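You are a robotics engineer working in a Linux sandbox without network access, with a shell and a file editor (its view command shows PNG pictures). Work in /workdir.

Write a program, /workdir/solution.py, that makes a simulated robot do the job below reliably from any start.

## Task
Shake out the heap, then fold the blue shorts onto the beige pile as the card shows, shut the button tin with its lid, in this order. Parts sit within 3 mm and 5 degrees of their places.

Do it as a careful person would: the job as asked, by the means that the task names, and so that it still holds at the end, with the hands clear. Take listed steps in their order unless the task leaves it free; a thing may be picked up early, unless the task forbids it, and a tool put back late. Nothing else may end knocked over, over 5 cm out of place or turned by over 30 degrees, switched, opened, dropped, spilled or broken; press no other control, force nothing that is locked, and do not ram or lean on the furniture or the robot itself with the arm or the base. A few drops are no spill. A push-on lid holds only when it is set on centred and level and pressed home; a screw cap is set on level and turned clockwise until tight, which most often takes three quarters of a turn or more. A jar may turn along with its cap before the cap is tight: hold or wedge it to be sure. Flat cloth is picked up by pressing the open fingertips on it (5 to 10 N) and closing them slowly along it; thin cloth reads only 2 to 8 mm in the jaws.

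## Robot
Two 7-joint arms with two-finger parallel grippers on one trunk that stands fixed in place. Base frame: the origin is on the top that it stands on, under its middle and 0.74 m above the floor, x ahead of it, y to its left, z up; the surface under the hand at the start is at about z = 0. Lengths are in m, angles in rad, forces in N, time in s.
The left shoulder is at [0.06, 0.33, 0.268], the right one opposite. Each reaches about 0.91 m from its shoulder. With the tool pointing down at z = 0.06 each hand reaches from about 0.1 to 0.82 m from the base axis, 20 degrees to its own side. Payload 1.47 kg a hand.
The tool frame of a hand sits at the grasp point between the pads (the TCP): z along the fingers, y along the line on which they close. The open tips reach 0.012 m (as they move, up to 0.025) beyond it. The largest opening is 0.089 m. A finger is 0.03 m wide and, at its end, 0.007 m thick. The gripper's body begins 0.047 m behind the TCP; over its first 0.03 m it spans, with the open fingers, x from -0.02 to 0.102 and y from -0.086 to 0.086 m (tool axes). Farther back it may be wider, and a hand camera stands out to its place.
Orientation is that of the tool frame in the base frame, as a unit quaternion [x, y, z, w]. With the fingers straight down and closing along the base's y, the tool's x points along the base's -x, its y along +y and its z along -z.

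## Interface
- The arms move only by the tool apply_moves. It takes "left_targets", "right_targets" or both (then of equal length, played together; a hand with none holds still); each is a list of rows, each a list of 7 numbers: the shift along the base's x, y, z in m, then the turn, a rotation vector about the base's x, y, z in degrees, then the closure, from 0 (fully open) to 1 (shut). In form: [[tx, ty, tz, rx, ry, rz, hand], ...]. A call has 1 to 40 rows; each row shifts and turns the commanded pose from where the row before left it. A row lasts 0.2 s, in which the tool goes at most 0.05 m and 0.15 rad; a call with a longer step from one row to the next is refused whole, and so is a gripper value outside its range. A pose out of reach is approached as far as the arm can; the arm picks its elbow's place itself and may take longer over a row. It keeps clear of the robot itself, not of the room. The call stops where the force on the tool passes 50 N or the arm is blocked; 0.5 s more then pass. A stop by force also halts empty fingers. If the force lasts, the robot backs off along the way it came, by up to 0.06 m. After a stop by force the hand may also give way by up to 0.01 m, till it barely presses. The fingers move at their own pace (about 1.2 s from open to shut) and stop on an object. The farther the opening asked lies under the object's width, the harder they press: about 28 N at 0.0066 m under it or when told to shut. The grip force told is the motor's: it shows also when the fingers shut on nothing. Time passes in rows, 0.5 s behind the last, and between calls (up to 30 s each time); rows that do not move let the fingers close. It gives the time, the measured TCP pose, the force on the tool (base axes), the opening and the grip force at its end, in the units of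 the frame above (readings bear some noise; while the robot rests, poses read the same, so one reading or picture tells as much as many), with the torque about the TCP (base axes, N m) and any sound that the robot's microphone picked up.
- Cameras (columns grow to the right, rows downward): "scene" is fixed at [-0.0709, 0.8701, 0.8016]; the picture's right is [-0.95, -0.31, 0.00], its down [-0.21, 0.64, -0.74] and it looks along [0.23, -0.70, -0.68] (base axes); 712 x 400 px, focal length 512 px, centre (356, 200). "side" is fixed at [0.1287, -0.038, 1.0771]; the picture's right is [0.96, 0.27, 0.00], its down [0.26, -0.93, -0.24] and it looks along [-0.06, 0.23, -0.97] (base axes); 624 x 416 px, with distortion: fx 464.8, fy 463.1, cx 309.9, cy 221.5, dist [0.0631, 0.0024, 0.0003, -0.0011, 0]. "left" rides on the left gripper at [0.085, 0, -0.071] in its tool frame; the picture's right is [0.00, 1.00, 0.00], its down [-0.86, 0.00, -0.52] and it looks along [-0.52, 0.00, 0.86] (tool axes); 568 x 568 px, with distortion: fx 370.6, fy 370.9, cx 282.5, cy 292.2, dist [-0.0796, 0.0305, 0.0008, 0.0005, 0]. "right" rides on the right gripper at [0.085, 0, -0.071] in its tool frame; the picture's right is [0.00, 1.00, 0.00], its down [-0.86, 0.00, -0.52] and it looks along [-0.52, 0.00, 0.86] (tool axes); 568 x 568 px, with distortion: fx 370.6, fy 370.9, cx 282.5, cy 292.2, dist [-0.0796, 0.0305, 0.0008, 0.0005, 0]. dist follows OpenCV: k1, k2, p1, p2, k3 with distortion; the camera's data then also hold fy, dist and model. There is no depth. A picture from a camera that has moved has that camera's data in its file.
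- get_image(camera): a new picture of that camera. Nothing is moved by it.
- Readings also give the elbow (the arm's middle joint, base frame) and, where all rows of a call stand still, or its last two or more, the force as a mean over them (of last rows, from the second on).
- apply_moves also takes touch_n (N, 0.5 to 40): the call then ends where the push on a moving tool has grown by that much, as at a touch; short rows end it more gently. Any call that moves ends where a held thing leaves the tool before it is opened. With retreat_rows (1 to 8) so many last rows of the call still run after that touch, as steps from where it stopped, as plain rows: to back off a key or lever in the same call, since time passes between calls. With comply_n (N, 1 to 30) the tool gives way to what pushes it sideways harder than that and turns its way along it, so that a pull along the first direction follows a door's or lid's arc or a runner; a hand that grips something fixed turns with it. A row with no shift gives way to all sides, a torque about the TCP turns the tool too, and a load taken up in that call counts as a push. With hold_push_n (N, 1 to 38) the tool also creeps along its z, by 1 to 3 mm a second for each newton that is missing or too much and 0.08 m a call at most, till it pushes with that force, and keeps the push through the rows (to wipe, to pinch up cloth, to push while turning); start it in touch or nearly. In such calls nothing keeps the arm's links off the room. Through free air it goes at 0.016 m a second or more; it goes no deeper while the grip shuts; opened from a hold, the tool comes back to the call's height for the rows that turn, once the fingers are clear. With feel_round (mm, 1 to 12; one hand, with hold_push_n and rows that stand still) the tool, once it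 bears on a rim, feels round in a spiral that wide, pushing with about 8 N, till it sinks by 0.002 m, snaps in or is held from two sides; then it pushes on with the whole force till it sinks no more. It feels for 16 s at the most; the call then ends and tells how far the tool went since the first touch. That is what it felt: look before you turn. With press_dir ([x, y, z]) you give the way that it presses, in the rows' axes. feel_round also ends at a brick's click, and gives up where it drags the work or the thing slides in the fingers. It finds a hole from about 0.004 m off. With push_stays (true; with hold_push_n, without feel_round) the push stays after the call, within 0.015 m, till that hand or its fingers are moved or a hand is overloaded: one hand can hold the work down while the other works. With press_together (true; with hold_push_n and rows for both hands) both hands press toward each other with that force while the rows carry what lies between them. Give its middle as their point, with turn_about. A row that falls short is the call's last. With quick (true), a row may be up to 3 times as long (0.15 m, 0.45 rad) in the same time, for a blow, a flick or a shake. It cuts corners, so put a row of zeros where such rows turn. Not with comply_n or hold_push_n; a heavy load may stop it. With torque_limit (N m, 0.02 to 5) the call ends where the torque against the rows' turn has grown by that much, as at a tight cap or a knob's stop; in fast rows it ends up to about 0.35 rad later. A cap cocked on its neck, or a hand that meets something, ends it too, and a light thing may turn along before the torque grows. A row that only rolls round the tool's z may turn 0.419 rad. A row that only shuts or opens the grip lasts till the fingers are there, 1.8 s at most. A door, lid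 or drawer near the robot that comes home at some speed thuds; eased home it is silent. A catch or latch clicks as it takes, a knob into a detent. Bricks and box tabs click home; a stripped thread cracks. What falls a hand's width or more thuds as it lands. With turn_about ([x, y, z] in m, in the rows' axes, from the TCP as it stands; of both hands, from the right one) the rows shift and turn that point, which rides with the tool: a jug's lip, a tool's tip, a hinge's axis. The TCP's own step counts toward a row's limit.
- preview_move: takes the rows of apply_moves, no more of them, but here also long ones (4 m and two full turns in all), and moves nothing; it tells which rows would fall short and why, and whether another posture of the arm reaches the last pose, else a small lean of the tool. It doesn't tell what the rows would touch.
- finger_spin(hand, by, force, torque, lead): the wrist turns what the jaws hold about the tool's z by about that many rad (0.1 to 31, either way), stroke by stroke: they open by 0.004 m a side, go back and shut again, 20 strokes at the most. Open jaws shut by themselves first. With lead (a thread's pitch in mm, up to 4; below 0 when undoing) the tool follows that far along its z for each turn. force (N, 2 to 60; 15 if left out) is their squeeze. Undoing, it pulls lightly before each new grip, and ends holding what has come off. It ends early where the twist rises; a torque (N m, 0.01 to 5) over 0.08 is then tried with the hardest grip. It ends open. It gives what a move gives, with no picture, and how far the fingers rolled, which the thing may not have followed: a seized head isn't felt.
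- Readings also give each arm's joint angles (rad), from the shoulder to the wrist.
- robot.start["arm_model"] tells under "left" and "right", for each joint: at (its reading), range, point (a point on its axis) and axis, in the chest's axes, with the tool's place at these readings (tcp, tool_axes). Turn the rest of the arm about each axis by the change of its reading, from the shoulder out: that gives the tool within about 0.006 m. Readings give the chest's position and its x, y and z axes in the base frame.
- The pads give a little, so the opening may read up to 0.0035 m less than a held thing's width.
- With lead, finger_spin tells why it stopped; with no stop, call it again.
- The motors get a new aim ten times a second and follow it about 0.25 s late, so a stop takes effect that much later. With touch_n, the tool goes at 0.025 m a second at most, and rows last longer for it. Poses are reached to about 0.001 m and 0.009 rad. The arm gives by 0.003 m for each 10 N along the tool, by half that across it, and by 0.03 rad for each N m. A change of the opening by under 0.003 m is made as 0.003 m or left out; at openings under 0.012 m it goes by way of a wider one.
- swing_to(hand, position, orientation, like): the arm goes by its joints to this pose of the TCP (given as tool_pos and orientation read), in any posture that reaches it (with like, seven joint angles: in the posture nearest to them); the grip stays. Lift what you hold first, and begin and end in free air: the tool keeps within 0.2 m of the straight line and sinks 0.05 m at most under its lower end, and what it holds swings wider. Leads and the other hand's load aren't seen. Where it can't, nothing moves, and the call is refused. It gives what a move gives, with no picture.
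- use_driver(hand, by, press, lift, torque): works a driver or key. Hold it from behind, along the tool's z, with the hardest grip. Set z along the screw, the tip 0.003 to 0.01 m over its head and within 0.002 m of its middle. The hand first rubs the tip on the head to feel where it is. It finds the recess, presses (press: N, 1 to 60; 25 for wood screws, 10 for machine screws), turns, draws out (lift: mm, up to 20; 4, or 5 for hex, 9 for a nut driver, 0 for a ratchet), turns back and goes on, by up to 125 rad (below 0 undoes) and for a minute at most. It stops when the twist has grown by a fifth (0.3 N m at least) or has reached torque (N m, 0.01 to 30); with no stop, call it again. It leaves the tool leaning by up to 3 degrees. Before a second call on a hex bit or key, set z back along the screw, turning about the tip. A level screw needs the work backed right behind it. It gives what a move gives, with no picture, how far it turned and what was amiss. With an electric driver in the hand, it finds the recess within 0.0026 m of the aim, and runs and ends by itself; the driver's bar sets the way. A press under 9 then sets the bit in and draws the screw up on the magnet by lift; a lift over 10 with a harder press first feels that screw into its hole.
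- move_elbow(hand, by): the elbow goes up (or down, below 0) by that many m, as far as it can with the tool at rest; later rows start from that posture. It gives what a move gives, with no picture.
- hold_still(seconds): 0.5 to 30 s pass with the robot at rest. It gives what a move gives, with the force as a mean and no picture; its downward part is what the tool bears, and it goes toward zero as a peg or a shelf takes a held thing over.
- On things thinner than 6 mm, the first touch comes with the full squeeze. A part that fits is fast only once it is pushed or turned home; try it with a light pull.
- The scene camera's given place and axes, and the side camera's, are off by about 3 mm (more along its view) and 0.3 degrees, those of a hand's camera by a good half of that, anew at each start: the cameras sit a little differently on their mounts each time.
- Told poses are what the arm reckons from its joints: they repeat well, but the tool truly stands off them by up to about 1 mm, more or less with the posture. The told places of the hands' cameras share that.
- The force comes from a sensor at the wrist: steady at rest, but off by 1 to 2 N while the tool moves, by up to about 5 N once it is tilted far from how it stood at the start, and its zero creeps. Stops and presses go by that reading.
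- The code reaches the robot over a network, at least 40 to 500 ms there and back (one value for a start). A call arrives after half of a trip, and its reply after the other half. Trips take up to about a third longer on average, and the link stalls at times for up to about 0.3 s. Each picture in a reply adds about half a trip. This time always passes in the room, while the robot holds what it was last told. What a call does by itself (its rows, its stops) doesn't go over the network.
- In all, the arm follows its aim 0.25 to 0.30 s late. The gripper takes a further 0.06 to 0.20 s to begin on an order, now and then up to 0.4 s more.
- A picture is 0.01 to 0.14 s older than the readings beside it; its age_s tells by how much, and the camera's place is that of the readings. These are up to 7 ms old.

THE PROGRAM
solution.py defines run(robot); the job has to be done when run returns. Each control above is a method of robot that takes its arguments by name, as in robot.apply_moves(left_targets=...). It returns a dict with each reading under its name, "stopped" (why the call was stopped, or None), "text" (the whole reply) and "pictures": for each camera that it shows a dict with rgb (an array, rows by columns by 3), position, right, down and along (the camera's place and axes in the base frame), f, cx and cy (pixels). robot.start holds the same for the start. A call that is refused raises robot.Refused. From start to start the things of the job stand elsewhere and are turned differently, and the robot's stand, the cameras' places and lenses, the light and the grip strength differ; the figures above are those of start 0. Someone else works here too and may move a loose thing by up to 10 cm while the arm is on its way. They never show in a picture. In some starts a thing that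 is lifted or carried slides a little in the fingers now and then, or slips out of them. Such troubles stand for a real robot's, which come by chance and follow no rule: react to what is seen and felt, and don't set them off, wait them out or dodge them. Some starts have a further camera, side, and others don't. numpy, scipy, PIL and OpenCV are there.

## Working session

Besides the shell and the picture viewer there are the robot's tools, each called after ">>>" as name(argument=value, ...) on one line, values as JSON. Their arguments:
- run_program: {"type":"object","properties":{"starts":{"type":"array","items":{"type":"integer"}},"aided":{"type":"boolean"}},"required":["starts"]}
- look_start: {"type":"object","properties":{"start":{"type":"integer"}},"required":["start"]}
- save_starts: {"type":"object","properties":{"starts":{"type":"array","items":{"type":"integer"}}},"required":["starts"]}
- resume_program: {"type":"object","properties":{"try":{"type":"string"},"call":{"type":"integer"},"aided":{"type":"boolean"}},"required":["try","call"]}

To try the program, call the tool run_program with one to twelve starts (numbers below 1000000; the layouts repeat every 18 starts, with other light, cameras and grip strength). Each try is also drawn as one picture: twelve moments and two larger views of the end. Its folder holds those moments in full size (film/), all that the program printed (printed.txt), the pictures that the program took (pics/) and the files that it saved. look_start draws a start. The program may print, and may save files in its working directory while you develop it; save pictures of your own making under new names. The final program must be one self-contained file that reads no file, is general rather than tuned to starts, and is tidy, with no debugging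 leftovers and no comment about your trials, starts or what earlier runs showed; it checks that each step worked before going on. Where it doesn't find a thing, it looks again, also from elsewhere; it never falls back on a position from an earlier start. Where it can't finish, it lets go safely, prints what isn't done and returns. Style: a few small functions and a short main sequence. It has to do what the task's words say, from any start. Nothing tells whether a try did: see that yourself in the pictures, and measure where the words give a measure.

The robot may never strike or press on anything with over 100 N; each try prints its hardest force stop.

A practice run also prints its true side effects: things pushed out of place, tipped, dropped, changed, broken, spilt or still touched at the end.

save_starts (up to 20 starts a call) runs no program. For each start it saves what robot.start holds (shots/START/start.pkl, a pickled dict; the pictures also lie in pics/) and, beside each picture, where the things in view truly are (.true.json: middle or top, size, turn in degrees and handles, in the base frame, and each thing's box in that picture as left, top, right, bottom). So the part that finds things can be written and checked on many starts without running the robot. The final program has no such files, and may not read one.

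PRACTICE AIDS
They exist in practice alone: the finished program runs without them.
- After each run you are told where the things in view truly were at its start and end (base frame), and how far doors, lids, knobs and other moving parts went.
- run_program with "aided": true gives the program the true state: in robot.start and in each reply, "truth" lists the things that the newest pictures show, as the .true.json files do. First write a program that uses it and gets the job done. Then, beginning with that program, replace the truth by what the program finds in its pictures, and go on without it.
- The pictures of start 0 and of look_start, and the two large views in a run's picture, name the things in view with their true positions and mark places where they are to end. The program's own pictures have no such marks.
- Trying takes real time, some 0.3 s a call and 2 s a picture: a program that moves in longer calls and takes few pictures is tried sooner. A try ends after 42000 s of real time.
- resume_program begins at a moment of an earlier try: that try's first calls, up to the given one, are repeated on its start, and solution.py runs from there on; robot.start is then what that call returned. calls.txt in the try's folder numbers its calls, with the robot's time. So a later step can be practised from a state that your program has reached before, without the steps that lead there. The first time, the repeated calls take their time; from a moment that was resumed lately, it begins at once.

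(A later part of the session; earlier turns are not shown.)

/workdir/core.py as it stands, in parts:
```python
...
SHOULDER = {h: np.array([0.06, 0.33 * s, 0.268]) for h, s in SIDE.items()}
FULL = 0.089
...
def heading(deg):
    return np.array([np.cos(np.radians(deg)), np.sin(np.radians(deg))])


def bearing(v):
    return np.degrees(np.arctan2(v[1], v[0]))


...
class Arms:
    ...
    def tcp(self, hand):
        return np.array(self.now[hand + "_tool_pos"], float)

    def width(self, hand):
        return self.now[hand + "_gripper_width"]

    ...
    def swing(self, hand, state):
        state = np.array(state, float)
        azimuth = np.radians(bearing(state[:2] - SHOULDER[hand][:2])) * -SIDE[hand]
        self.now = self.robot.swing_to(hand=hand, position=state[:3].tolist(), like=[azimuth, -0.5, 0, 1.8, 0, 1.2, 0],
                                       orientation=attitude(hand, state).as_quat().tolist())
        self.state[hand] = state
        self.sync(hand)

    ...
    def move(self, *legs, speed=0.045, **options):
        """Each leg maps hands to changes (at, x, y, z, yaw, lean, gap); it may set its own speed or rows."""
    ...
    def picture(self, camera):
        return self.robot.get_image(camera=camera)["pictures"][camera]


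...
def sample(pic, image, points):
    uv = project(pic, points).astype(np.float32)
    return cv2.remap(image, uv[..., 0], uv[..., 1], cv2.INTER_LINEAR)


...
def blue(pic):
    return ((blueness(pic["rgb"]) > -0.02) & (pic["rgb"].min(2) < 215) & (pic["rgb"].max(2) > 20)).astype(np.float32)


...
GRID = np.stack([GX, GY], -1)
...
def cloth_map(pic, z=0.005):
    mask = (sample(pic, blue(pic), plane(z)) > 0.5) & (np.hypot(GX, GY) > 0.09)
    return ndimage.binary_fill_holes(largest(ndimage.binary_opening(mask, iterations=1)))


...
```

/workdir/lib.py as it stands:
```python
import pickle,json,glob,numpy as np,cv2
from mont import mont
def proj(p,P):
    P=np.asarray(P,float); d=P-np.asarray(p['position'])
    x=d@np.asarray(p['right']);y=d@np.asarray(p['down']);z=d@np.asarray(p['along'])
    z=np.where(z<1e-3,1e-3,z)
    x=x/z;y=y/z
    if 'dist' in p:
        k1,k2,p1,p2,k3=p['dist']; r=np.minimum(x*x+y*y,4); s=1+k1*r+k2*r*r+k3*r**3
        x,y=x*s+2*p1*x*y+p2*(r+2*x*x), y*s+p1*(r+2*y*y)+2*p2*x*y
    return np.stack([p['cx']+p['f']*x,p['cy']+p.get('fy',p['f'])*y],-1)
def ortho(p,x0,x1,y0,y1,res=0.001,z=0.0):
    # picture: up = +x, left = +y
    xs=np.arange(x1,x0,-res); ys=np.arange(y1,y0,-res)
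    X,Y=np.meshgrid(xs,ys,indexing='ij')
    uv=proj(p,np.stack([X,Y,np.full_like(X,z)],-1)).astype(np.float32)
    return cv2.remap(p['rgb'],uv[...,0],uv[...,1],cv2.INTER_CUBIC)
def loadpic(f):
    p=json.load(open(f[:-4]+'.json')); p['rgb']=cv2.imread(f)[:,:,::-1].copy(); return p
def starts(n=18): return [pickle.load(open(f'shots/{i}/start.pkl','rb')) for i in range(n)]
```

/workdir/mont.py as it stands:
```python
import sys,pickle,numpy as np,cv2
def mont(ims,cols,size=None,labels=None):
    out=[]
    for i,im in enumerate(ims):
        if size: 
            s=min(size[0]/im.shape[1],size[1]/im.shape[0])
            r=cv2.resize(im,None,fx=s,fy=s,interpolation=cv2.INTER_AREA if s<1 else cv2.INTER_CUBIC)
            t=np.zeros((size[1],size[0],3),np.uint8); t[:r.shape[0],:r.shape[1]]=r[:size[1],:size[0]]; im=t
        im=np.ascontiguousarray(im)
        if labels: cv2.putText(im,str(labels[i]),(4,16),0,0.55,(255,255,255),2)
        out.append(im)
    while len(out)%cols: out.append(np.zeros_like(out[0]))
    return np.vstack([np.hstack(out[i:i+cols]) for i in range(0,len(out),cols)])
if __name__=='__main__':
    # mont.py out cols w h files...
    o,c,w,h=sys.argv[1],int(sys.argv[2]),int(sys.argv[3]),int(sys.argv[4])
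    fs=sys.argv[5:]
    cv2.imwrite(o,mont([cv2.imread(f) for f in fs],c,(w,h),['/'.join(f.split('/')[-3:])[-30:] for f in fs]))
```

View /workdir/v/a.png

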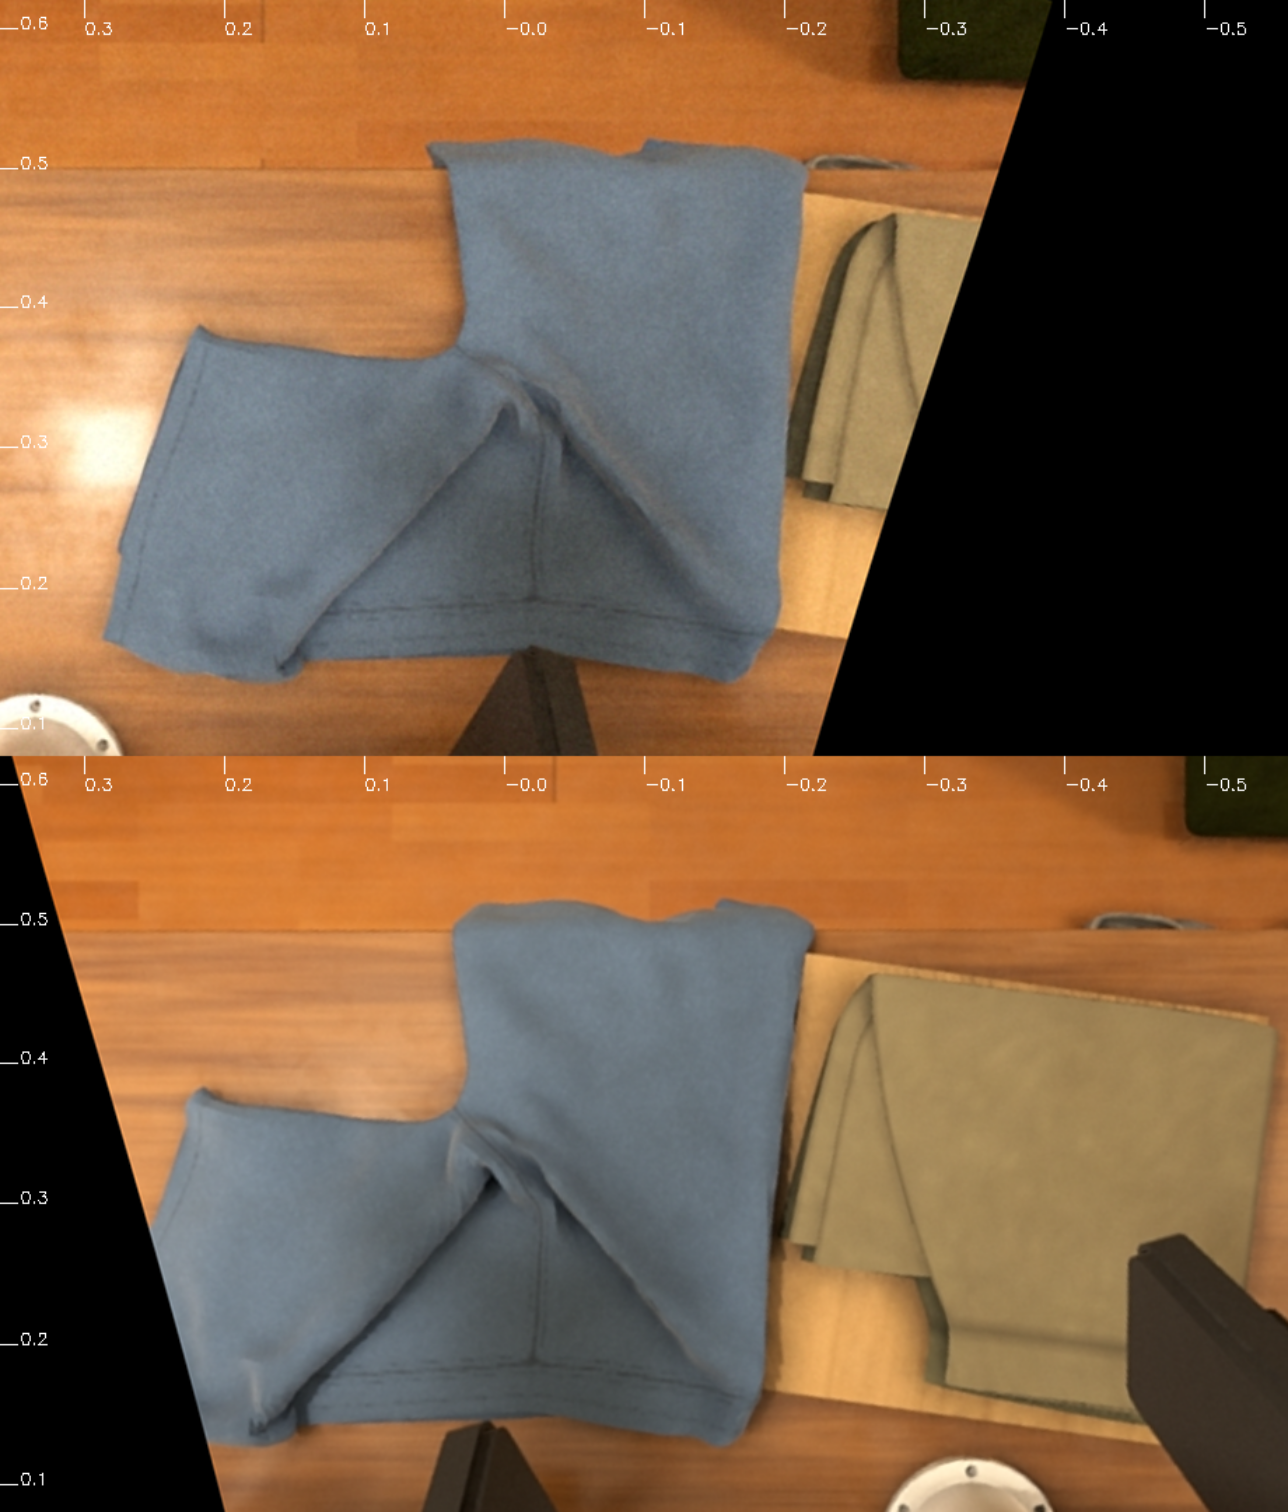

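```bash
cd /workdir; cat > t.py <<'E'
from lib import *
import sys
def ridge(g,s):
    G=cv2.GaussianBlur(g,(0,0),s)
    xx=cv2.Sobel(G,cv2.CV_32F,2,0,ksize=3)/4; yy=cv2.Sobel(G,cv2.CV_32F,0,2,ksize=3)/4; xy=cv2.Sobel(G,cv2.CV_32F,1,1,ksize=3)/4
    return ((xx+yy)/2+np.sqrt(((xx-yy)/2)**2+xy**2))*s*s
a=[]
for f in ['runs/006_start9/pics/028_right.png','runs/006_start6/pics/014_right.png','runs/006_start31/pics/014_right.png','runs/006_start22/pics/014_right.png','runs/006_start3/pics/046_left.png','runs/006_start1/pics/014_right.png','runs/006_start4/pics/027_left.png','runs/006_start6/pics/021_left.png']:
    p=loadpic(f); rgb=p['rgb'].astype(np.float32)
    g=np.log(rgb.mean(2)+5)
    r=ridge(g,1.2)
    m=(rgb[...,2]>rgb[...,0])
    ys,xs=np.nonzero(cv2.erode(m.astype(np.uint8),np.ones((7,7)))); cy,cx=int(np.median(ys)),int(np.median(xs))
    cy=np.clip(cy,150,418);cx=np.clip(cx,150,418)
    a.append(p['rgb'][cy-150:cy+150,cx-150:cx+150,::-1]); a.append(cv2.cvtColor(np.clip(r*6000,0,255).astype(np.uint8),cv2.COLOR_GRAY2BGR)[cy-150:cy+150,cx-150:cx+150])
cv2.imwrite('v/a.png',mont(a,4,(450,450)))
E
python3 t.py
```

```text
(no output)
```

View /workdir/v/a.png

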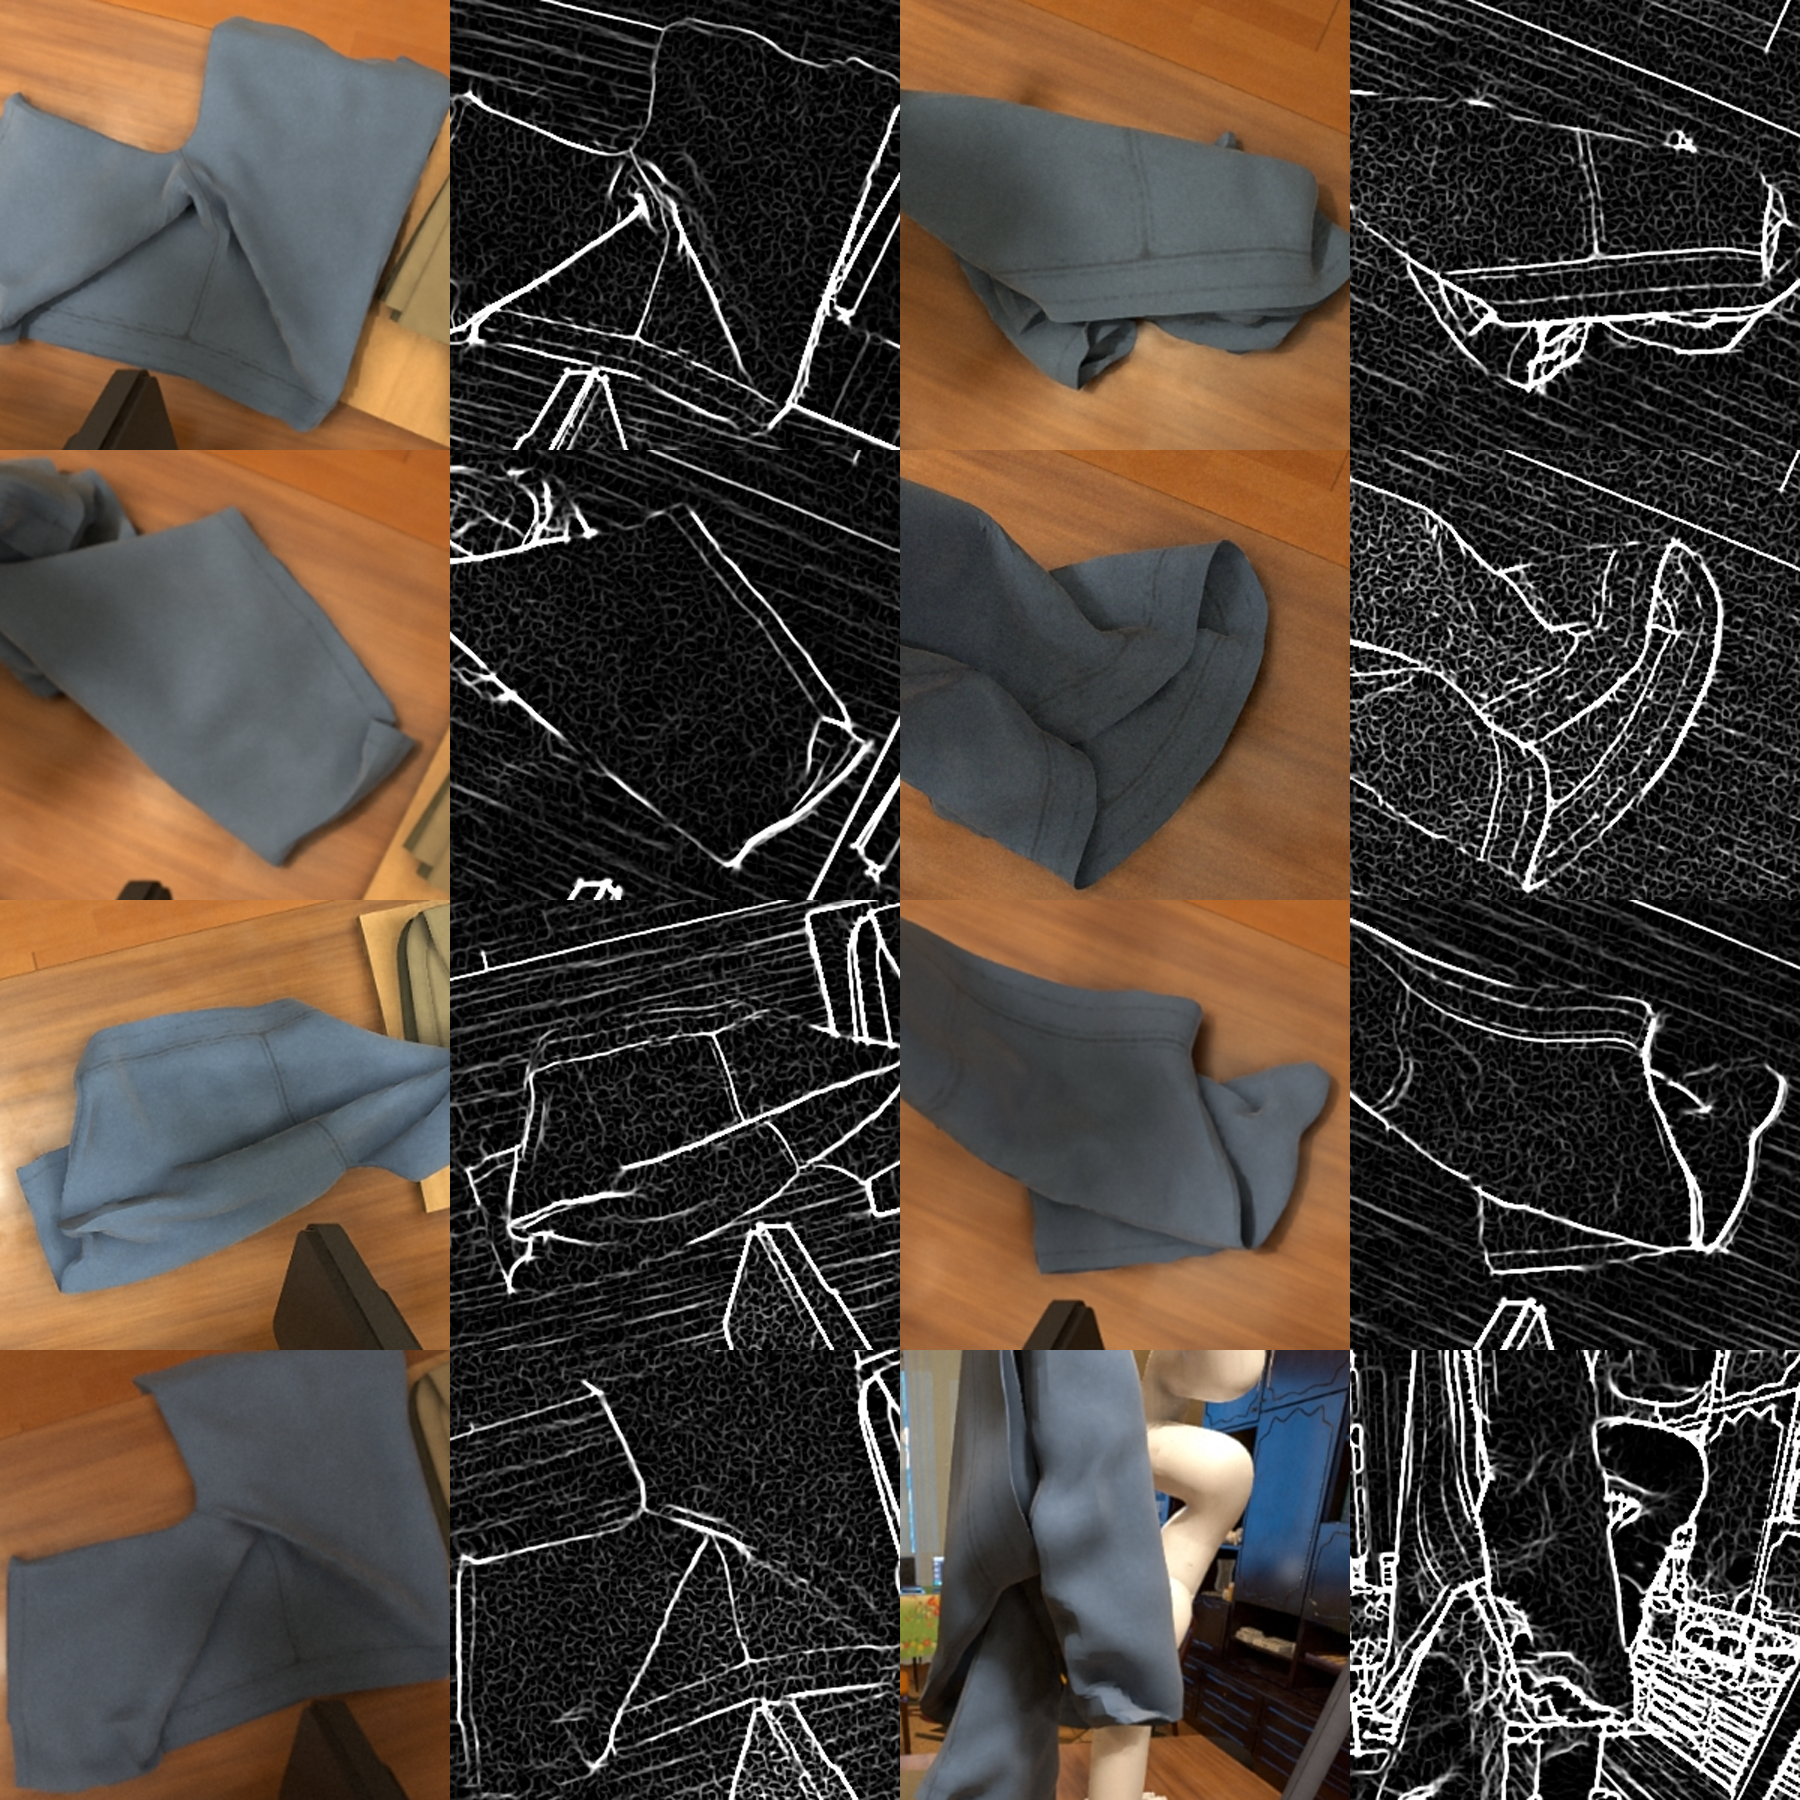

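```bash
cd /workdir; cat > e_lid.py <<'E'

def look_state(hand, x, y, z=0.40):
    yaw = bearing(np.array([x, y]) - SHOULDER[hand][:2]) * 0.5
    return dict(at=[x, y, z], yaw=yaw, lean=31 * heading(yaw), gap=FULL)


def as_state(d):
    return [*d["at"], d["yaw"], *d["lean"], d["gap"]]


class Q(Dbg):
    def note(self, hands, options):
        L = self.now
        extra = [l for l in L["text"].split("\n") if not l.startswith(("left_", "right_", "chest", "time", "left joints", "right joints"))]
        self.last = f"z{self.tcp('left')[2]:.4f} w{1000*self.width('left'):.1f} F{L['left_ft_force']} {extra}"


def run(robot):
    t0 = time.time()
    A = Q(robot)
    A.swing("left", as_state(look_state("left", 0.33, 0.42, 0.33)))
    def st(tag):
        A.picture("left"); a, b = A.seen["red button tin"], A.seen["button tin lid"]
        print(tag, a["centre"], b["centre"], b.get("top_z"), getattr(A, "last", ""))
        return np.array(a["centre"]), np.array(b["centre"])
    tin, lid = st("a")
    print(A.seen["red button tin"], A.seen["button tin lid"])
    A.move({"left": dict(at=[*lid[:2], 0.10], yaw=0, lean=[0, 0])}, {"left": dict(z=0.033)}, {"left": dict(gap=0)}, {"left": dict(z=0.09)}, {"left": dict(at=[*tin[:2], 0.09])}, {"left": dict(z=0.066)})
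    A.move({"left": dict(z=0.04)}, touch_n=3)
    st("set")
    A.move({"left": dict(gap=0.07)}, {"left": dict(z=0.09)}, {"left": dict(gap=0.02)}, {"left": dict(z=0.072)})
    st("released")
    A.move({"left": {}, "rows": 12}, hold_push_n=38)
    st("pressed")
    A.move({"left": dict(at=[*tin[:2], 0.08])}, {"left": dict(gap=0.07)}, {"left": dict(z=0.049)}, {"left": dict(gap=0)}, {"left": dict(up=0.012)})
    st("pulled")
    A.move({"left": dict(up=-0.012)}, {"left": dict(gap=0.08)}, {"left": dict(up=0.08)})
    st("end")
    print("wall", round(t0 % 10000), round(time.time() % 10000))
E
cat core.py dbg.py e_lid.py > solution.py; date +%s | awk '{print $1%10000}'
```

```text
2141
```

>>> run_program(starts=[0,1], aided=true)

```text
start 0: the program ran to its end; ended at 26 s after 13 calls; force stops 1, the hardest at 57 N; side effects: none; picture: runs/007_start0/film.png
truly, at the start (base frame, m): blue shorts middle [0.283, 0.048, 0.029], its own corners (two of the hem, then the upper outer ends) [[0.33, 0.019, 0.001], [0.309, 0.113, 0.001], [0.295, 0.149, 0.036], [0.327, 0.046, 0.003]], the middle of its top edge [0.265, 0.134, 0.042], 20% lying open; red button tin middle [0.3, 0.502, 0.018], turned 54.0 degrees; button tin lid middle [0.396, 0.44, 0.016], turned 83.0 degrees; lid mat middle [0.396, 0.44, 0.004], turned 83.0 degrees
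truly, at the end (base frame, m): blue shorts middle [0.283, 0.048, 0.029], its own corners (two of the hem, then the upper outer ends) [[0.33, 0.019, 0.001], [0.309, 0.113, 0.001], [0.295, 0.149, 0.036], [0.327, 0.046, 0.003]], the middle of its top edge [0.265, 0.134, 0.042], 20% lying open; red button tin middle [0.302, 0.502, 0.018], turned 54.0 degrees; button tin lid middle [0.301, 0.502, 0.032], turned 79.0 degrees; lid mat middle [0.396, 0.44, 0.004], turned 83.0 degrees; red band t-shirt middle [0.023, 0.573, 0.037], its own corners (two of the hem, then the upper outer ends) [[-0.036, 0.547, 0.001], [0.014, 0.594, 0.001], [0.128, 0.561, 0.006], [0.049, 0.532, 0.001]], the middle of its top edge [0.035, 0.559, 0.076], 16% lying open
a [0.3, 0.502, 0.018] [0.396, 0.44, 0.016] None 
{'name': 'red button tin', 'centre': [0.3, 0.502, 0.018], 'size': [0.048, 0.048, 0.036], 'yaw': 54.0, 'tilt': 0, 'foot_top_z': [0.0, 0.036]} {'name': 'button tin lid', 'centre': [0.396, 0.44, 0.016], 'size': [0.055, 0.055, 0.016], 'yaw': 83.0, 'tilt': 0, 'foot_top_z': [0.008, 0.025]}
set [0.3, 0.502, 0.018] [0.3, 0.503, 0.032] None z0.0480 w54.8 F[0.7, 0.0, 0.1] ["stopped in row 1 (left hand): the force on the tool changed by as much as was asked; the commanded pose now lies on the row's line, as far along as the tool got"]
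released [0.3, 0.502, 0.018] [0.301, 0.503, 0.032] None z0.0724 w20.5 F[0.6, 0.0, -0.1] []
pressed [0.302, 0.503, 0.018] [0.302, 0.504, 0.032] None z0.0653 w19.5 F[0.4, 0.0, 1.3] ['stops so far: 1, the hardest at 57 N', 'stopped in row 7 (left hand): the force on the tool passed its limit at 57 N (the readings are from after the stop); the commanded pose is now the measured one']
pulled [0.302, 0.503, 0.018] [0.301, 0.502, 0.044] None z0.0608 w54.5 F[0.9, 0.4, -0.2] ['stops so far: 1, the hardest at 57 N']
end [0.302, 0.502, 0.018] [0.301, 0.502, 0.032] None z0.1286 w79.5 F[0.5, 0.1, -0.1] ['stops so far: 1, the hardest at 57 N']
wall 2240 2371

start 1: the program ran to its end; ended at 26 s after 13 calls; force stops 0; side effects: none; picture: runs/007_start1/film.png
truly, at the start (base frame, m): blue shorts middle [0.283, 0.048, 0.029], its own corners (two of the hem, then the upper outer ends) [[0.33, 0.018, 0.001], [0.31, 0.113, 0.001], [0.295, 0.149, 0.036], [0.327, 0.046, 0.003]], the middle of its top edge [0.266, 0.133, 0.042], 20% lying open; red button tin middle [0.28, 0.463, 0.018], turned 74.0 degrees; button tin lid middle [0.424, 0.44, 0.016], turned 74.0 degrees; red band t-shirt middle [0.023, 0.573, 0.037], its own corners (two of the hem, then the upper outer ends) [[-0.036, 0.547, 0.001], [0.015, 0.594, 0.001], [0.129, 0.561, 0.006], [0.049, 0.532, 0.001]], the middle of its top edge [0.035, 0.559, 0.076], 16% lying open
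truly, at the end (base frame, m): blue shorts middle [0.283, 0.048, 0.029], its own corners (two of the hem, then the upper outer ends) [[0.33, 0.018, 0.001], [0.31, 0.113, 0.001], [0.295, 0.149, 0.036], [0.327, 0.046, 0.003]], the middle of its top edge [0.266, 0.133, 0.042], 20% lying open; red button tin middle [0.281, 0.461, 0.018], turned 74.0 degrees; button tin lid middle [0.281, 0.461, 0.032], turned 77.0 degrees; lid mat middle [0.424, 0.44, 0.004], turned 74.0 degrees; red band t-shirt middle [0.023, 0.573, 0.037], its own corners (two of the hem, then the upper outer ends) [[-0.036, 0.547, 0.001], [0.015, 0.594, 0.001], [0.129, 0.561, 0.006], [0.049, 0.532, 0.001]], the middle of its top edge [0.035, 0.559, 0.076], 16% lying open
a [0.28, 0.463, 0.018] [0.424, 0.44, 0.016] None 
{'name': 'red button tin', 'centre': [0.28, 0.463, 0.018], 'size': [0.048, 0.048, 0.036], 'yaw': 74.0, 'tilt': 0, 'foot_top_z': [0.0, 0.036]} {'name': 'button tin lid', 'centre': [0.424, 0.44, 0.016], 'size': [0.055, 0.055, 0.016], 'yaw': 74.0, 'tilt': 0, 'foot_top_z': [0.008, 0.025]}
set [0.28, 0.463, 0.018] [0.28, 0.463, 0.032] None z0.0487 w54.7 F[-0.2, 0.0, -0.2] ["stopped in row 1 (left hand): the force on the tool changed by as much as was asked; the commanded pose now lies on the row's line, as far along as the tool got"]
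released [0.28, 0.463, 0.018] [0.28, 0.463, 0.032] None z0.0724 w19.6 F[0.1, 0.3, -0.4] []
pressed [0.281, 0.464, 0.018] [0.282, 0.464, 0.032] None z0.0651 w16.8 F[-11.5, -3.3, 39.1] []
pulled [0.281, 0.461, 0.018] [0.28, 0.46, 0.044] None z0.0463 w54.4 F[-0.1, 0.1, -0.4] []
end [0.281, 0.461, 0.018] [0.281, 0.461, 0.032] None z0.1145 w80.4 F[-0.3, 0.3, -0.1] []
wall 2240 2373
```

>>> run_program(starts=[2,3], aided=true)

```text
start 2: the program ran to its end; ended at 26 s after 13 calls; force stops 0; side effects: none; picture: runs/008_start2/film.png
truly, at the start (base frame, m): blue shorts middle [0.283, 0.048, 0.029], its own corners (two of the hem, then the upper outer ends) [[0.33, 0.019, 0.001], [0.309, 0.113, 0.001], [0.295, 0.149, 0.036], [0.327, 0.046, 0.003]], the middle of its top edge [0.265, 0.134, 0.042], 20% lying open; red button tin middle [0.279, 0.472, 0.018], turned 106.0 degrees; button tin lid middle [0.428, 0.473, 0.016], turned 102.0 degrees; red band t-shirt middle [0.023, 0.573, 0.037], its own corners (two of the hem, then the upper outer ends) [[-0.036, 0.547, 0.001], [0.014, 0.594, 0.001], [0.128, 0.561, 0.006], [0.049, 0.532, 0.001]], the middle of its top edge [0.035, 0.559, 0.076], 16% lying open
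truly, at the end (base frame, m): blue shorts middle [0.283, 0.048, 0.029], its own corners (two of the hem, then the upper outer ends) [[0.33, 0.019, 0.001], [0.309, 0.113, 0.001], [0.295, 0.149, 0.036], [0.327, 0.046, 0.003]], the middle of its top edge [0.265, 0.134, 0.042], 20% lying open; red button tin middle [0.281, 0.471, 0.018], turned 105.0 degrees; button tin lid middle [0.281, 0.47, 0.032], turned 101.0 degrees; lid mat middle [0.428, 0.473, 0.004], turned 102.0 degrees; red band t-shirt middle [0.023, 0.573, 0.037], its own corners (two of the hem, then the upper outer ends) [[-0.036, 0.547, 0.001], [0.014, 0.594, 0.001], [0.128, 0.561, 0.006], [0.049, 0.532, 0.001]], the middle of its top edge [0.035, 0.559, 0.076], 16% lying open
a [0.279, 0.472, 0.018] [0.428, 0.473, 0.016] None 
{'name': 'red button tin', 'centre': [0.279, 0.472, 0.018], 'size': [0.048, 0.048, 0.036], 'yaw': 106.0, 'tilt': 0, 'foot_top_z': [0.0, 0.036]} {'name': 'button tin lid', 'centre': [0.428, 0.473, 0.016], 'size': [0.055, 0.055, 0.016], 'yaw': 102.0, 'tilt': 0, 'foot_top_z': [0.008, 0.025]}
set [0.279, 0.472, 0.018] [0.279, 0.472, 0.032] None z0.0487 w54.4 F[0.2, 0.2, 0.3] ["stopped in row 1 (left hand): the force on the tool changed by as much as was asked; the commanded pose now lies on the row's line, as far along as the tool got"]
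released [0.279, 0.472, 0.018] [0.279, 0.472, 0.032] None z0.0725 w19.5 F[-0.1, 0.1, 0.1] []
pressed [0.281, 0.473, 0.018] [0.282, 0.473, 0.032] None z0.0652 w17.9 F[-8.0, -5.3, 36.4] []
pulled [0.281, 0.471, 0.018] [0.281, 0.47, 0.048] None z0.0483 w54.1 F[0.2, -0.1, -0.1] []
end [0.281, 0.471, 0.018] [0.281, 0.47, 0.032] None z0.1157 w80.0 F[0.0, 0.2, -0.1] []
wall 2485 2620

start 3: the program ran to its end; ended at 22 s after 13 calls; force stops 1, the hardest at 61 N; side effects: none; picture: runs/008_start3/film.png
truly, at the start (base frame, m): blue shorts middle [0.277, 0.072, 0.029], its own corners (two of the hem, then the upper outer ends) [[0.23, 0.101, 0.001], [0.251, 0.007, 0.001], [0.265, -0.029, 0.036], [0.233, 0.074, 0.003]], the middle of its top edge [0.295, -0.014, 0.042], 20% lying open; red button tin middle [0.289, 0.449, 0.018], turned 63.0 degrees; button tin lid middle [0.411, 0.467, 0.016], turned 61.0 degrees; red band t-shirt middle [0.023, 0.573, 0.037], its own corners (two of the hem, then the upper outer ends) [[-0.036, 0.547, 0.001], [0.015, 0.594, 0.001], [0.129, 0.561, 0.006], [0.049, 0.532, 0.001]], the middle of its top edge [0.035, 0.559, 0.076], 16% lying open
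truly, at the end (base frame, m): blue shorts middle [0.277, 0.072, 0.029], its own corners (two of the hem, then the upper outer ends) [[0.23, 0.101, 0.001], [0.251, 0.007, 0.001], [0.265, -0.029, 0.036], [0.233, 0.074, 0.003]], the middle of its top edge [0.295, -0.014, 0.042], 20% lying open; red button tin middle [0.291, 0.449, 0.018], turned 63.0 degrees; button tin lid middle [0.29, 0.449, 0.032], turned 58.0 degrees; lid mat middle [0.411, 0.467, 0.004], turned 61.0 degrees; red band t-shirt middle [0.023, 0.573, 0.037], its own corners (two of the hem, then the upper outer ends) [[-0.036, 0.547, 0.001], [0.015, 0.594, 0.001], [0.129, 0.561, 0.006], [0.049, 0.532, 0.001]], the middle of its top edge [0.035, 0.559, 0.076], 16% lying open
a [0.289, 0.449, 0.018] [0.411, 0.467, 0.016] None 
{'name': 'red button tin', 'centre': [0.289, 0.449, 0.018], 'size': [0.048, 0.048, 0.036], 'yaw': 63.0, 'tilt': 0, 'foot_top_z': [0.0, 0.036]} {'name': 'button tin lid', 'centre': [0.411, 0.467, 0.016], 'size': [0.055, 0.055, 0.016], 'yaw': 61.0, 'tilt': 0, 'foot_top_z': [0.008, 0.025]}
set [0.289, 0.449, 0.018] [0.289, 0.448, 0.033] None z0.0484 w54.8 F[-0.1, 0.1, -0.2] ["stopped in row 1 (left hand): the force on the tool changed by as much as was asked; the commanded pose now lies on the row's line, as far along as the tool got"]
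released [0.289, 0.449, 0.018] [0.289, 0.449, 0.032] None z0.0720 w20.0 F[0.0, -0.1, 0.1] []
pressed [0.29, 0.449, 0.018] [0.291, 0.45, 0.032] None z0.0658 w20.0 F[0.0, -0.4, 1.4] ['stops so far: 1, the hardest at 61 N', 'stopped in row 7 (left hand): the force on the tool passed its limit at 61 N (the readings are from after the stop); the commanded pose is now the measured one']
pulled [0.29, 0.449, 0.018] [0.291, 0.449, 0.043] None z0.0601 w54.8 F[0.2, -0.1, -0.4] ['stops so far: 1, the hardest at 61 N']
end [0.291, 0.449, 0.018] [0.29, 0.449, 0.032] None z0.1284 w79.9 F[-0.1, -0.4, 0.2] ['stops so far: 1, the hardest at 61 N']
wall 2489 2590
```

View /workdir/runs/007_start1/film.png

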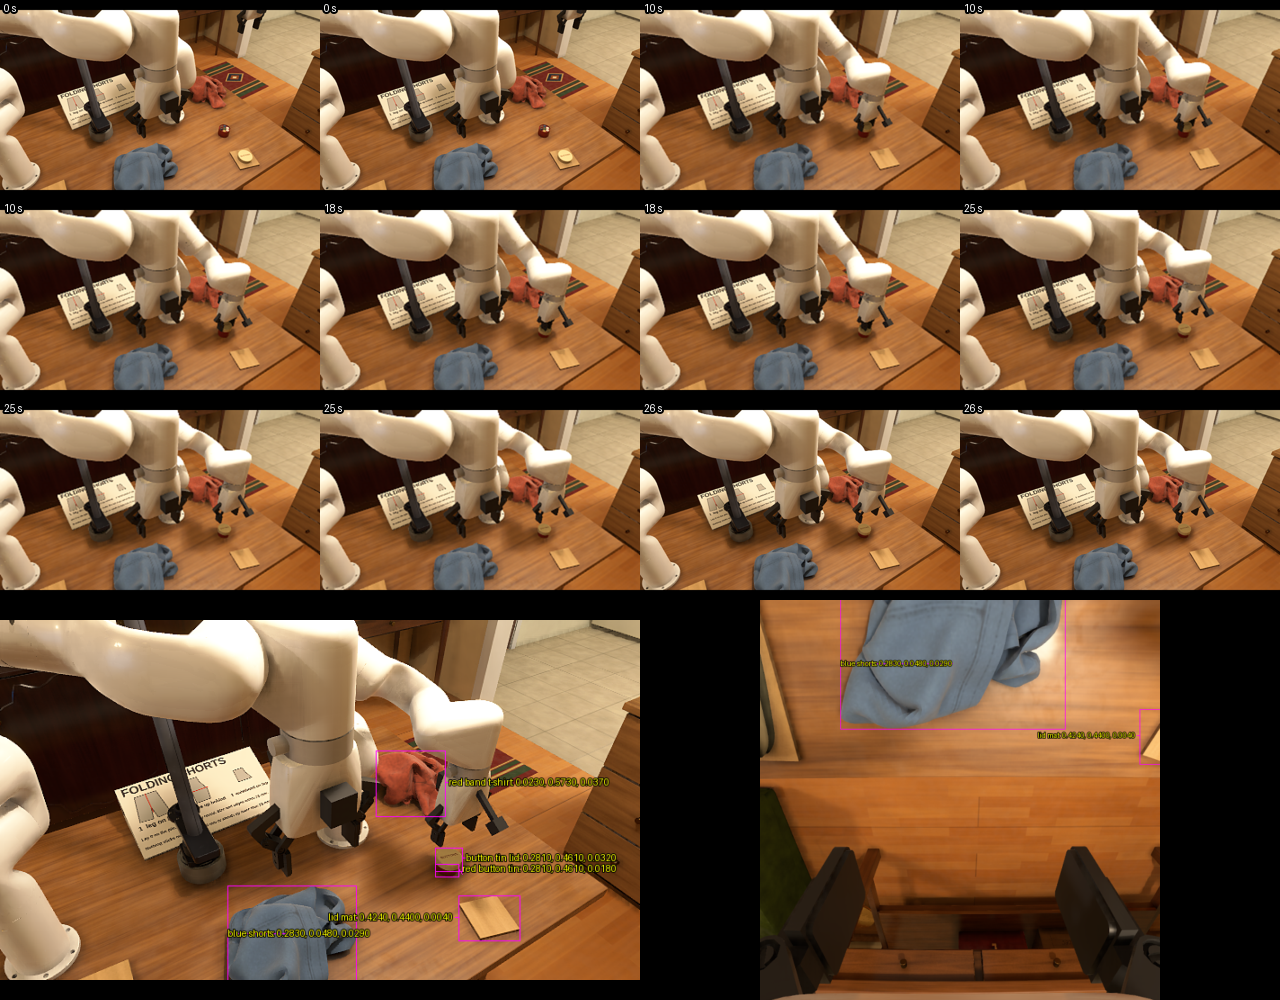

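```bash
cd /workdir; ls start0 start0/pics shots/0 shots/0/pics; cat shots/0/pics/*side*.true.json | head -c 2500
```

```text
shots/0:
pics
start.pkl

shots/0/pics:
000_left.json
000_left.png
000_left.true.json
000_right.json
000_right.png
000_right.true.json
000_scene.json
000_scene.png
000_scene.true.json
000_side.json
000_side.png
000_side.true.json

start0:
pics

start0/pics:
000_left.json
000_left.png
000_right.json
000_right.png
000_scene.json
000_scene.png
000_side.json
000_side.png
{"time_s": 0.0, "things": [{"name": "blue shorts", "centre": [0.283, 0.048, 0.029], "corners": [[0.189, -0.01, 0.029], [0.385, -0.102, 0.038], [0.335, 0.183, 0.011], [0.184, 0.184, 0.003]], "top_z": 0.088, "own_corners": [[0.33, 0.019, 0.001], [0.309, 0.113, 0.001], [0.295, 0.149, 0.036], [0.327, 0.046, 0.003]], "lies_open": 0.2, "neck": [0.265, 0.134, 0.042], "box": [338, 248, 438, 403]}, {"name": "red button tin", "centre": [0.3, 0.502, 0.018], "size": [0.048, 0.048, 0.036], "yaw": 54.0, "tilt": 0, "foot_top_z": [0.0, 0.036], "box": [425, 126, 449, 150]}, {"name": "button tin lid", "centre": [0.396, 0.44, 0.016], "size": [0.055, 0.055, 0.016], "yaw": 83.0, "tilt": 0, "foot_top_z": [0.008, 0.025], "box": [458, 159, 484, 183]}, {"name": "lid mat", "centre": [0.396, 0.44, 0.004], "size": [0.085, 0.085, 0.008], "yaw": 83.0, "tilt": 0, "foot_top_z": [0.0, 0.008], "box": [447, 151, 492, 195]}]}
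```

```bash
cd /workdir; cat > t.py <<'E'
from lib import *
p=loadpic('runs/006_start6/pics/014_right.png'); o=ortho(p,0.2,0.48,-0.15,0.2,0.0005,0.02)
p=loadpic('runs/006_start9/pics/028_right.png'); o2=ortho(p,0.12,0.40,-0.2,0.15,0.0005,0.003)
def st(o):
    g=np.log(o.astype(np.float32).mean(2)+5); g=g-cv2.GaussianBlur(g,(0,0),12)
    return cv2.cvtColor(np.clip(128+g*1200,0,255).astype(np.uint8),cv2.COLOR_GRAY2BGR)
cv2.imwrite('v/a.png',np.hstack([st(o),st(o2)]))
g=np.log(o2.astype(np.float32).mean(2)+5)
print(np.round(100*(g[380:520,150:190].mean(1)-g[380,150:190].mean()),0)[::2])
E
python3 t.py
```

```text
[  0.   1.   1.   2.   3.   3.   3.   3.   3.   3.   3.   3.   2.   2.
   2.   2.   2.   2.   2.   2.   0.  -1.  -2.  -2.  -1.  -1.  -2.  -4.
  -7. -11. -11.  -7.  -3.  -2.  -3.  -4.  -3.  -1.   1.   1.   1.   1.
   0.  -0.  -1.  -1.  -1.  -1.  -2.  -4.  -6.  -8.  -7.  -5.  -3.  -2.
  -3.  -3.  -4.  -4.  -5.  -6. -11. -18. -20. -11.  -2.   3.   4.   5.]
```

View /workdir/v/a.png

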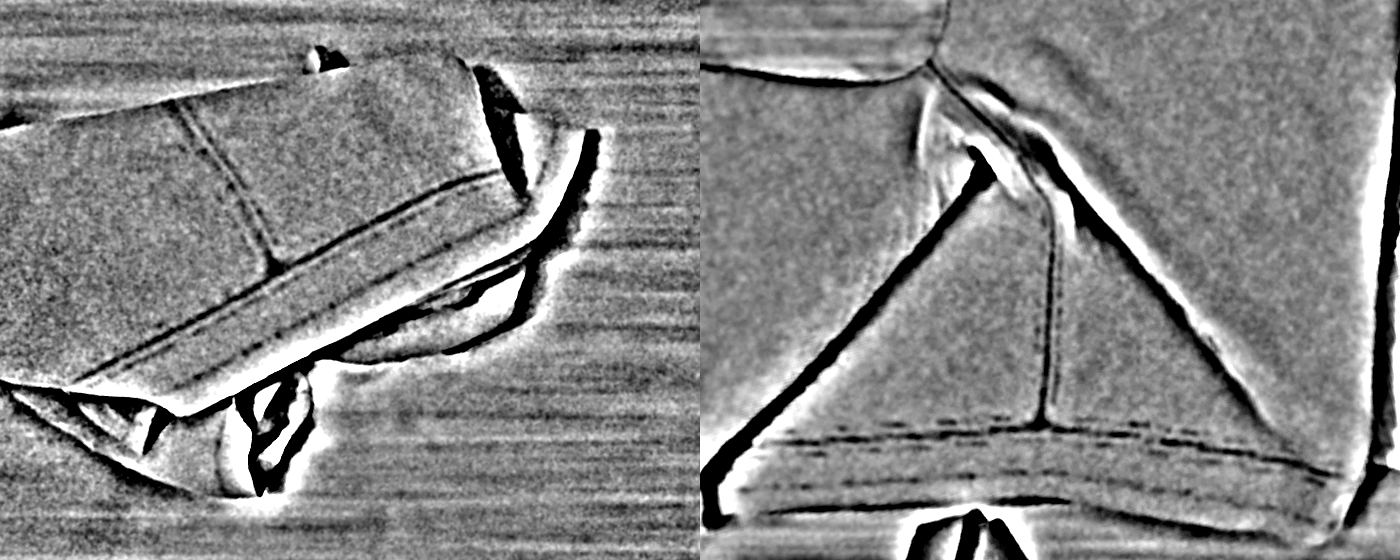

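```bash
cd /workdir; cat > band.py <<'E'
from core import *
import lib
MM=0.001
def topview(pic, box, z=0.008):
    x,y=np.meshgrid(np.arange(box[0],box[1],MM),np.arange(box[2],box[3],MM),indexing='ij')
    P=np.dstack([x,y,np.full_like(x,z)])
    grey=sample(pic,np.log(pic['rgb'].astype(np.float32).mean(2)+5),P)
    return grey, sample(pic,blue(pic),P)>0.5, sample(pic,pic['rgb'],P)
def band_scores(grey,mask,n=18):
    h,w=grey.shape; size=int(np.hypot(h,w))+2
    best=np.zeros((h,w),np.float32); ang=np.zeros((h,w),np.float32)
    inside=ndimage.binary_erosion(mask,iterations=3).astype(np.float32)
    for a in np.arange(n)*180/n:
        M=cv2.getRotationMatrix2D((w/2,h/2),a,1); M[:,2]+=[(size-w)/2,(size-h)/2]
        g=cv2.GaussianBlur(cv2.warpAffine(grey,M,(size,size)),(0,0),sigmaX=5,sigmaY=0.7)
        m=cv2.blur(cv2.warpAffine(inside,M,(size,size)),(9,9))>0.99
        at=lambda im,d: np.roll(im,-d,0)
        up,dn=at(g,-5),at(g,5)
        r=(np.minimum(up,dn)-g-0.35*np.abs(up-dn))*m
        r=cv2.dilate(np.where(r<0.2,r,0).astype(np.float32),np.ones((3,1)))
        mid=np.abs(g-(at(g,-3)+at(g,3))/2)
        rough=cv2.dilate(mid,np.ones((5,1)))
        s=np.minimum(at(r,-11),at(r,11))-1.0*rough
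        s=cv2.GaussianBlur(np.maximum(s,0),(0,0),sigmaX=5,sigmaY=0.5)
        s=cv2.warpAffine(s,M,(w,h),flags=cv2.WARP_INVERSE_MAP|cv2.INTER_LINEAR)
        ang[s>best]=a; best=np.maximum(best,s)
    return best,ang
if __name__=='__main__':
    import sys,glob
    out=[]
    for f in sys.argv[1:]:
        p=lib.loadpic(f)
        pts=GRID[cloth_map(p)]
        lo,hi=pts.min(0)-0.02,pts.max(0)+0.02
        g,m,rgb=topview(p,[lo[0],min(hi[0],0.53),max(lo[1],-0.3),min(hi[1],0.35)])
        t=time.time(); s,a=band_scores(g,m); print(f,round(time.time()-t,2),s.max())
        v=np.clip(rgb[...,::-1]*(110/np.median(rgb[m])),0,255).astype(np.uint8)
        v[s>0.004]=(0,160,0); v[s>0.008]=(0,255,255); v[s>0.016]=(0,0,255)
        out.append(v[::-1,::-1])
    cv2.imwrite('v/a.png',lib.mont(out,4,(490,380),[f[8:].replace('pics/','') for f in sys.argv[1:]]))
E
R=runs/006_start; python3 band.py ${R}9/pics/028_right.png ${R}4/pics/027_left.png ${R}6/pics/014_right.png ${R}22/pics/014_right.png ${R}3/pics/046_left.png ${R}1/pics/014_right.png ${R}31/pics/014_right.png ${R}31/pics/045_left.png ${R}22/pics/046_left.png ${R}6/pics/045_left.png ${R}1/pics/045_left.png ${R}14/pics/046_left.png ${R}1/pics/005_left.png ${R}3/pics/005_left.png ${R}9/pics/005_left.png ${R}31/pics/005_left.png
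```

```text
runs/006_start9/pics/028_right.png 0.28 0.030226659
runs/006_start4/pics/027_left.png 0.22 0.02909049
runs/006_start6/pics/014_right.png 0.11 0.058180332
runs/006_start22/pics/014_right.png 0.09 0.042818226
runs/006_start3/pics/046_left.png 0.14 0.059688035
runs/006_start1/pics/014_right.png 0.08 0.010074363
runs/006_start31/pics/014_right.png 0.13 0.02433492
runs/006_start31/pics/045_left.png 0.28 0.061110277
runs/006_start22/pics/046_left.png 0.29 0.037917007
runs/006_start6/pics/045_left.png 0.25 0.039258625
runs/006_start1/pics/045_left.png 0.19 0.007387742
runs/006_start14/pics/046_left.png 0.13 0.021075286
runs/006_start1/pics/005_left.png 0.13 0.04926388
runs/006_start3/pics/005_left.png 0.12 0.029620934
runs/006_start9/pics/005_left.png 0.11 0.042984873
runs/006_start31/pics/005_left.png 0.08 0.009498924
```

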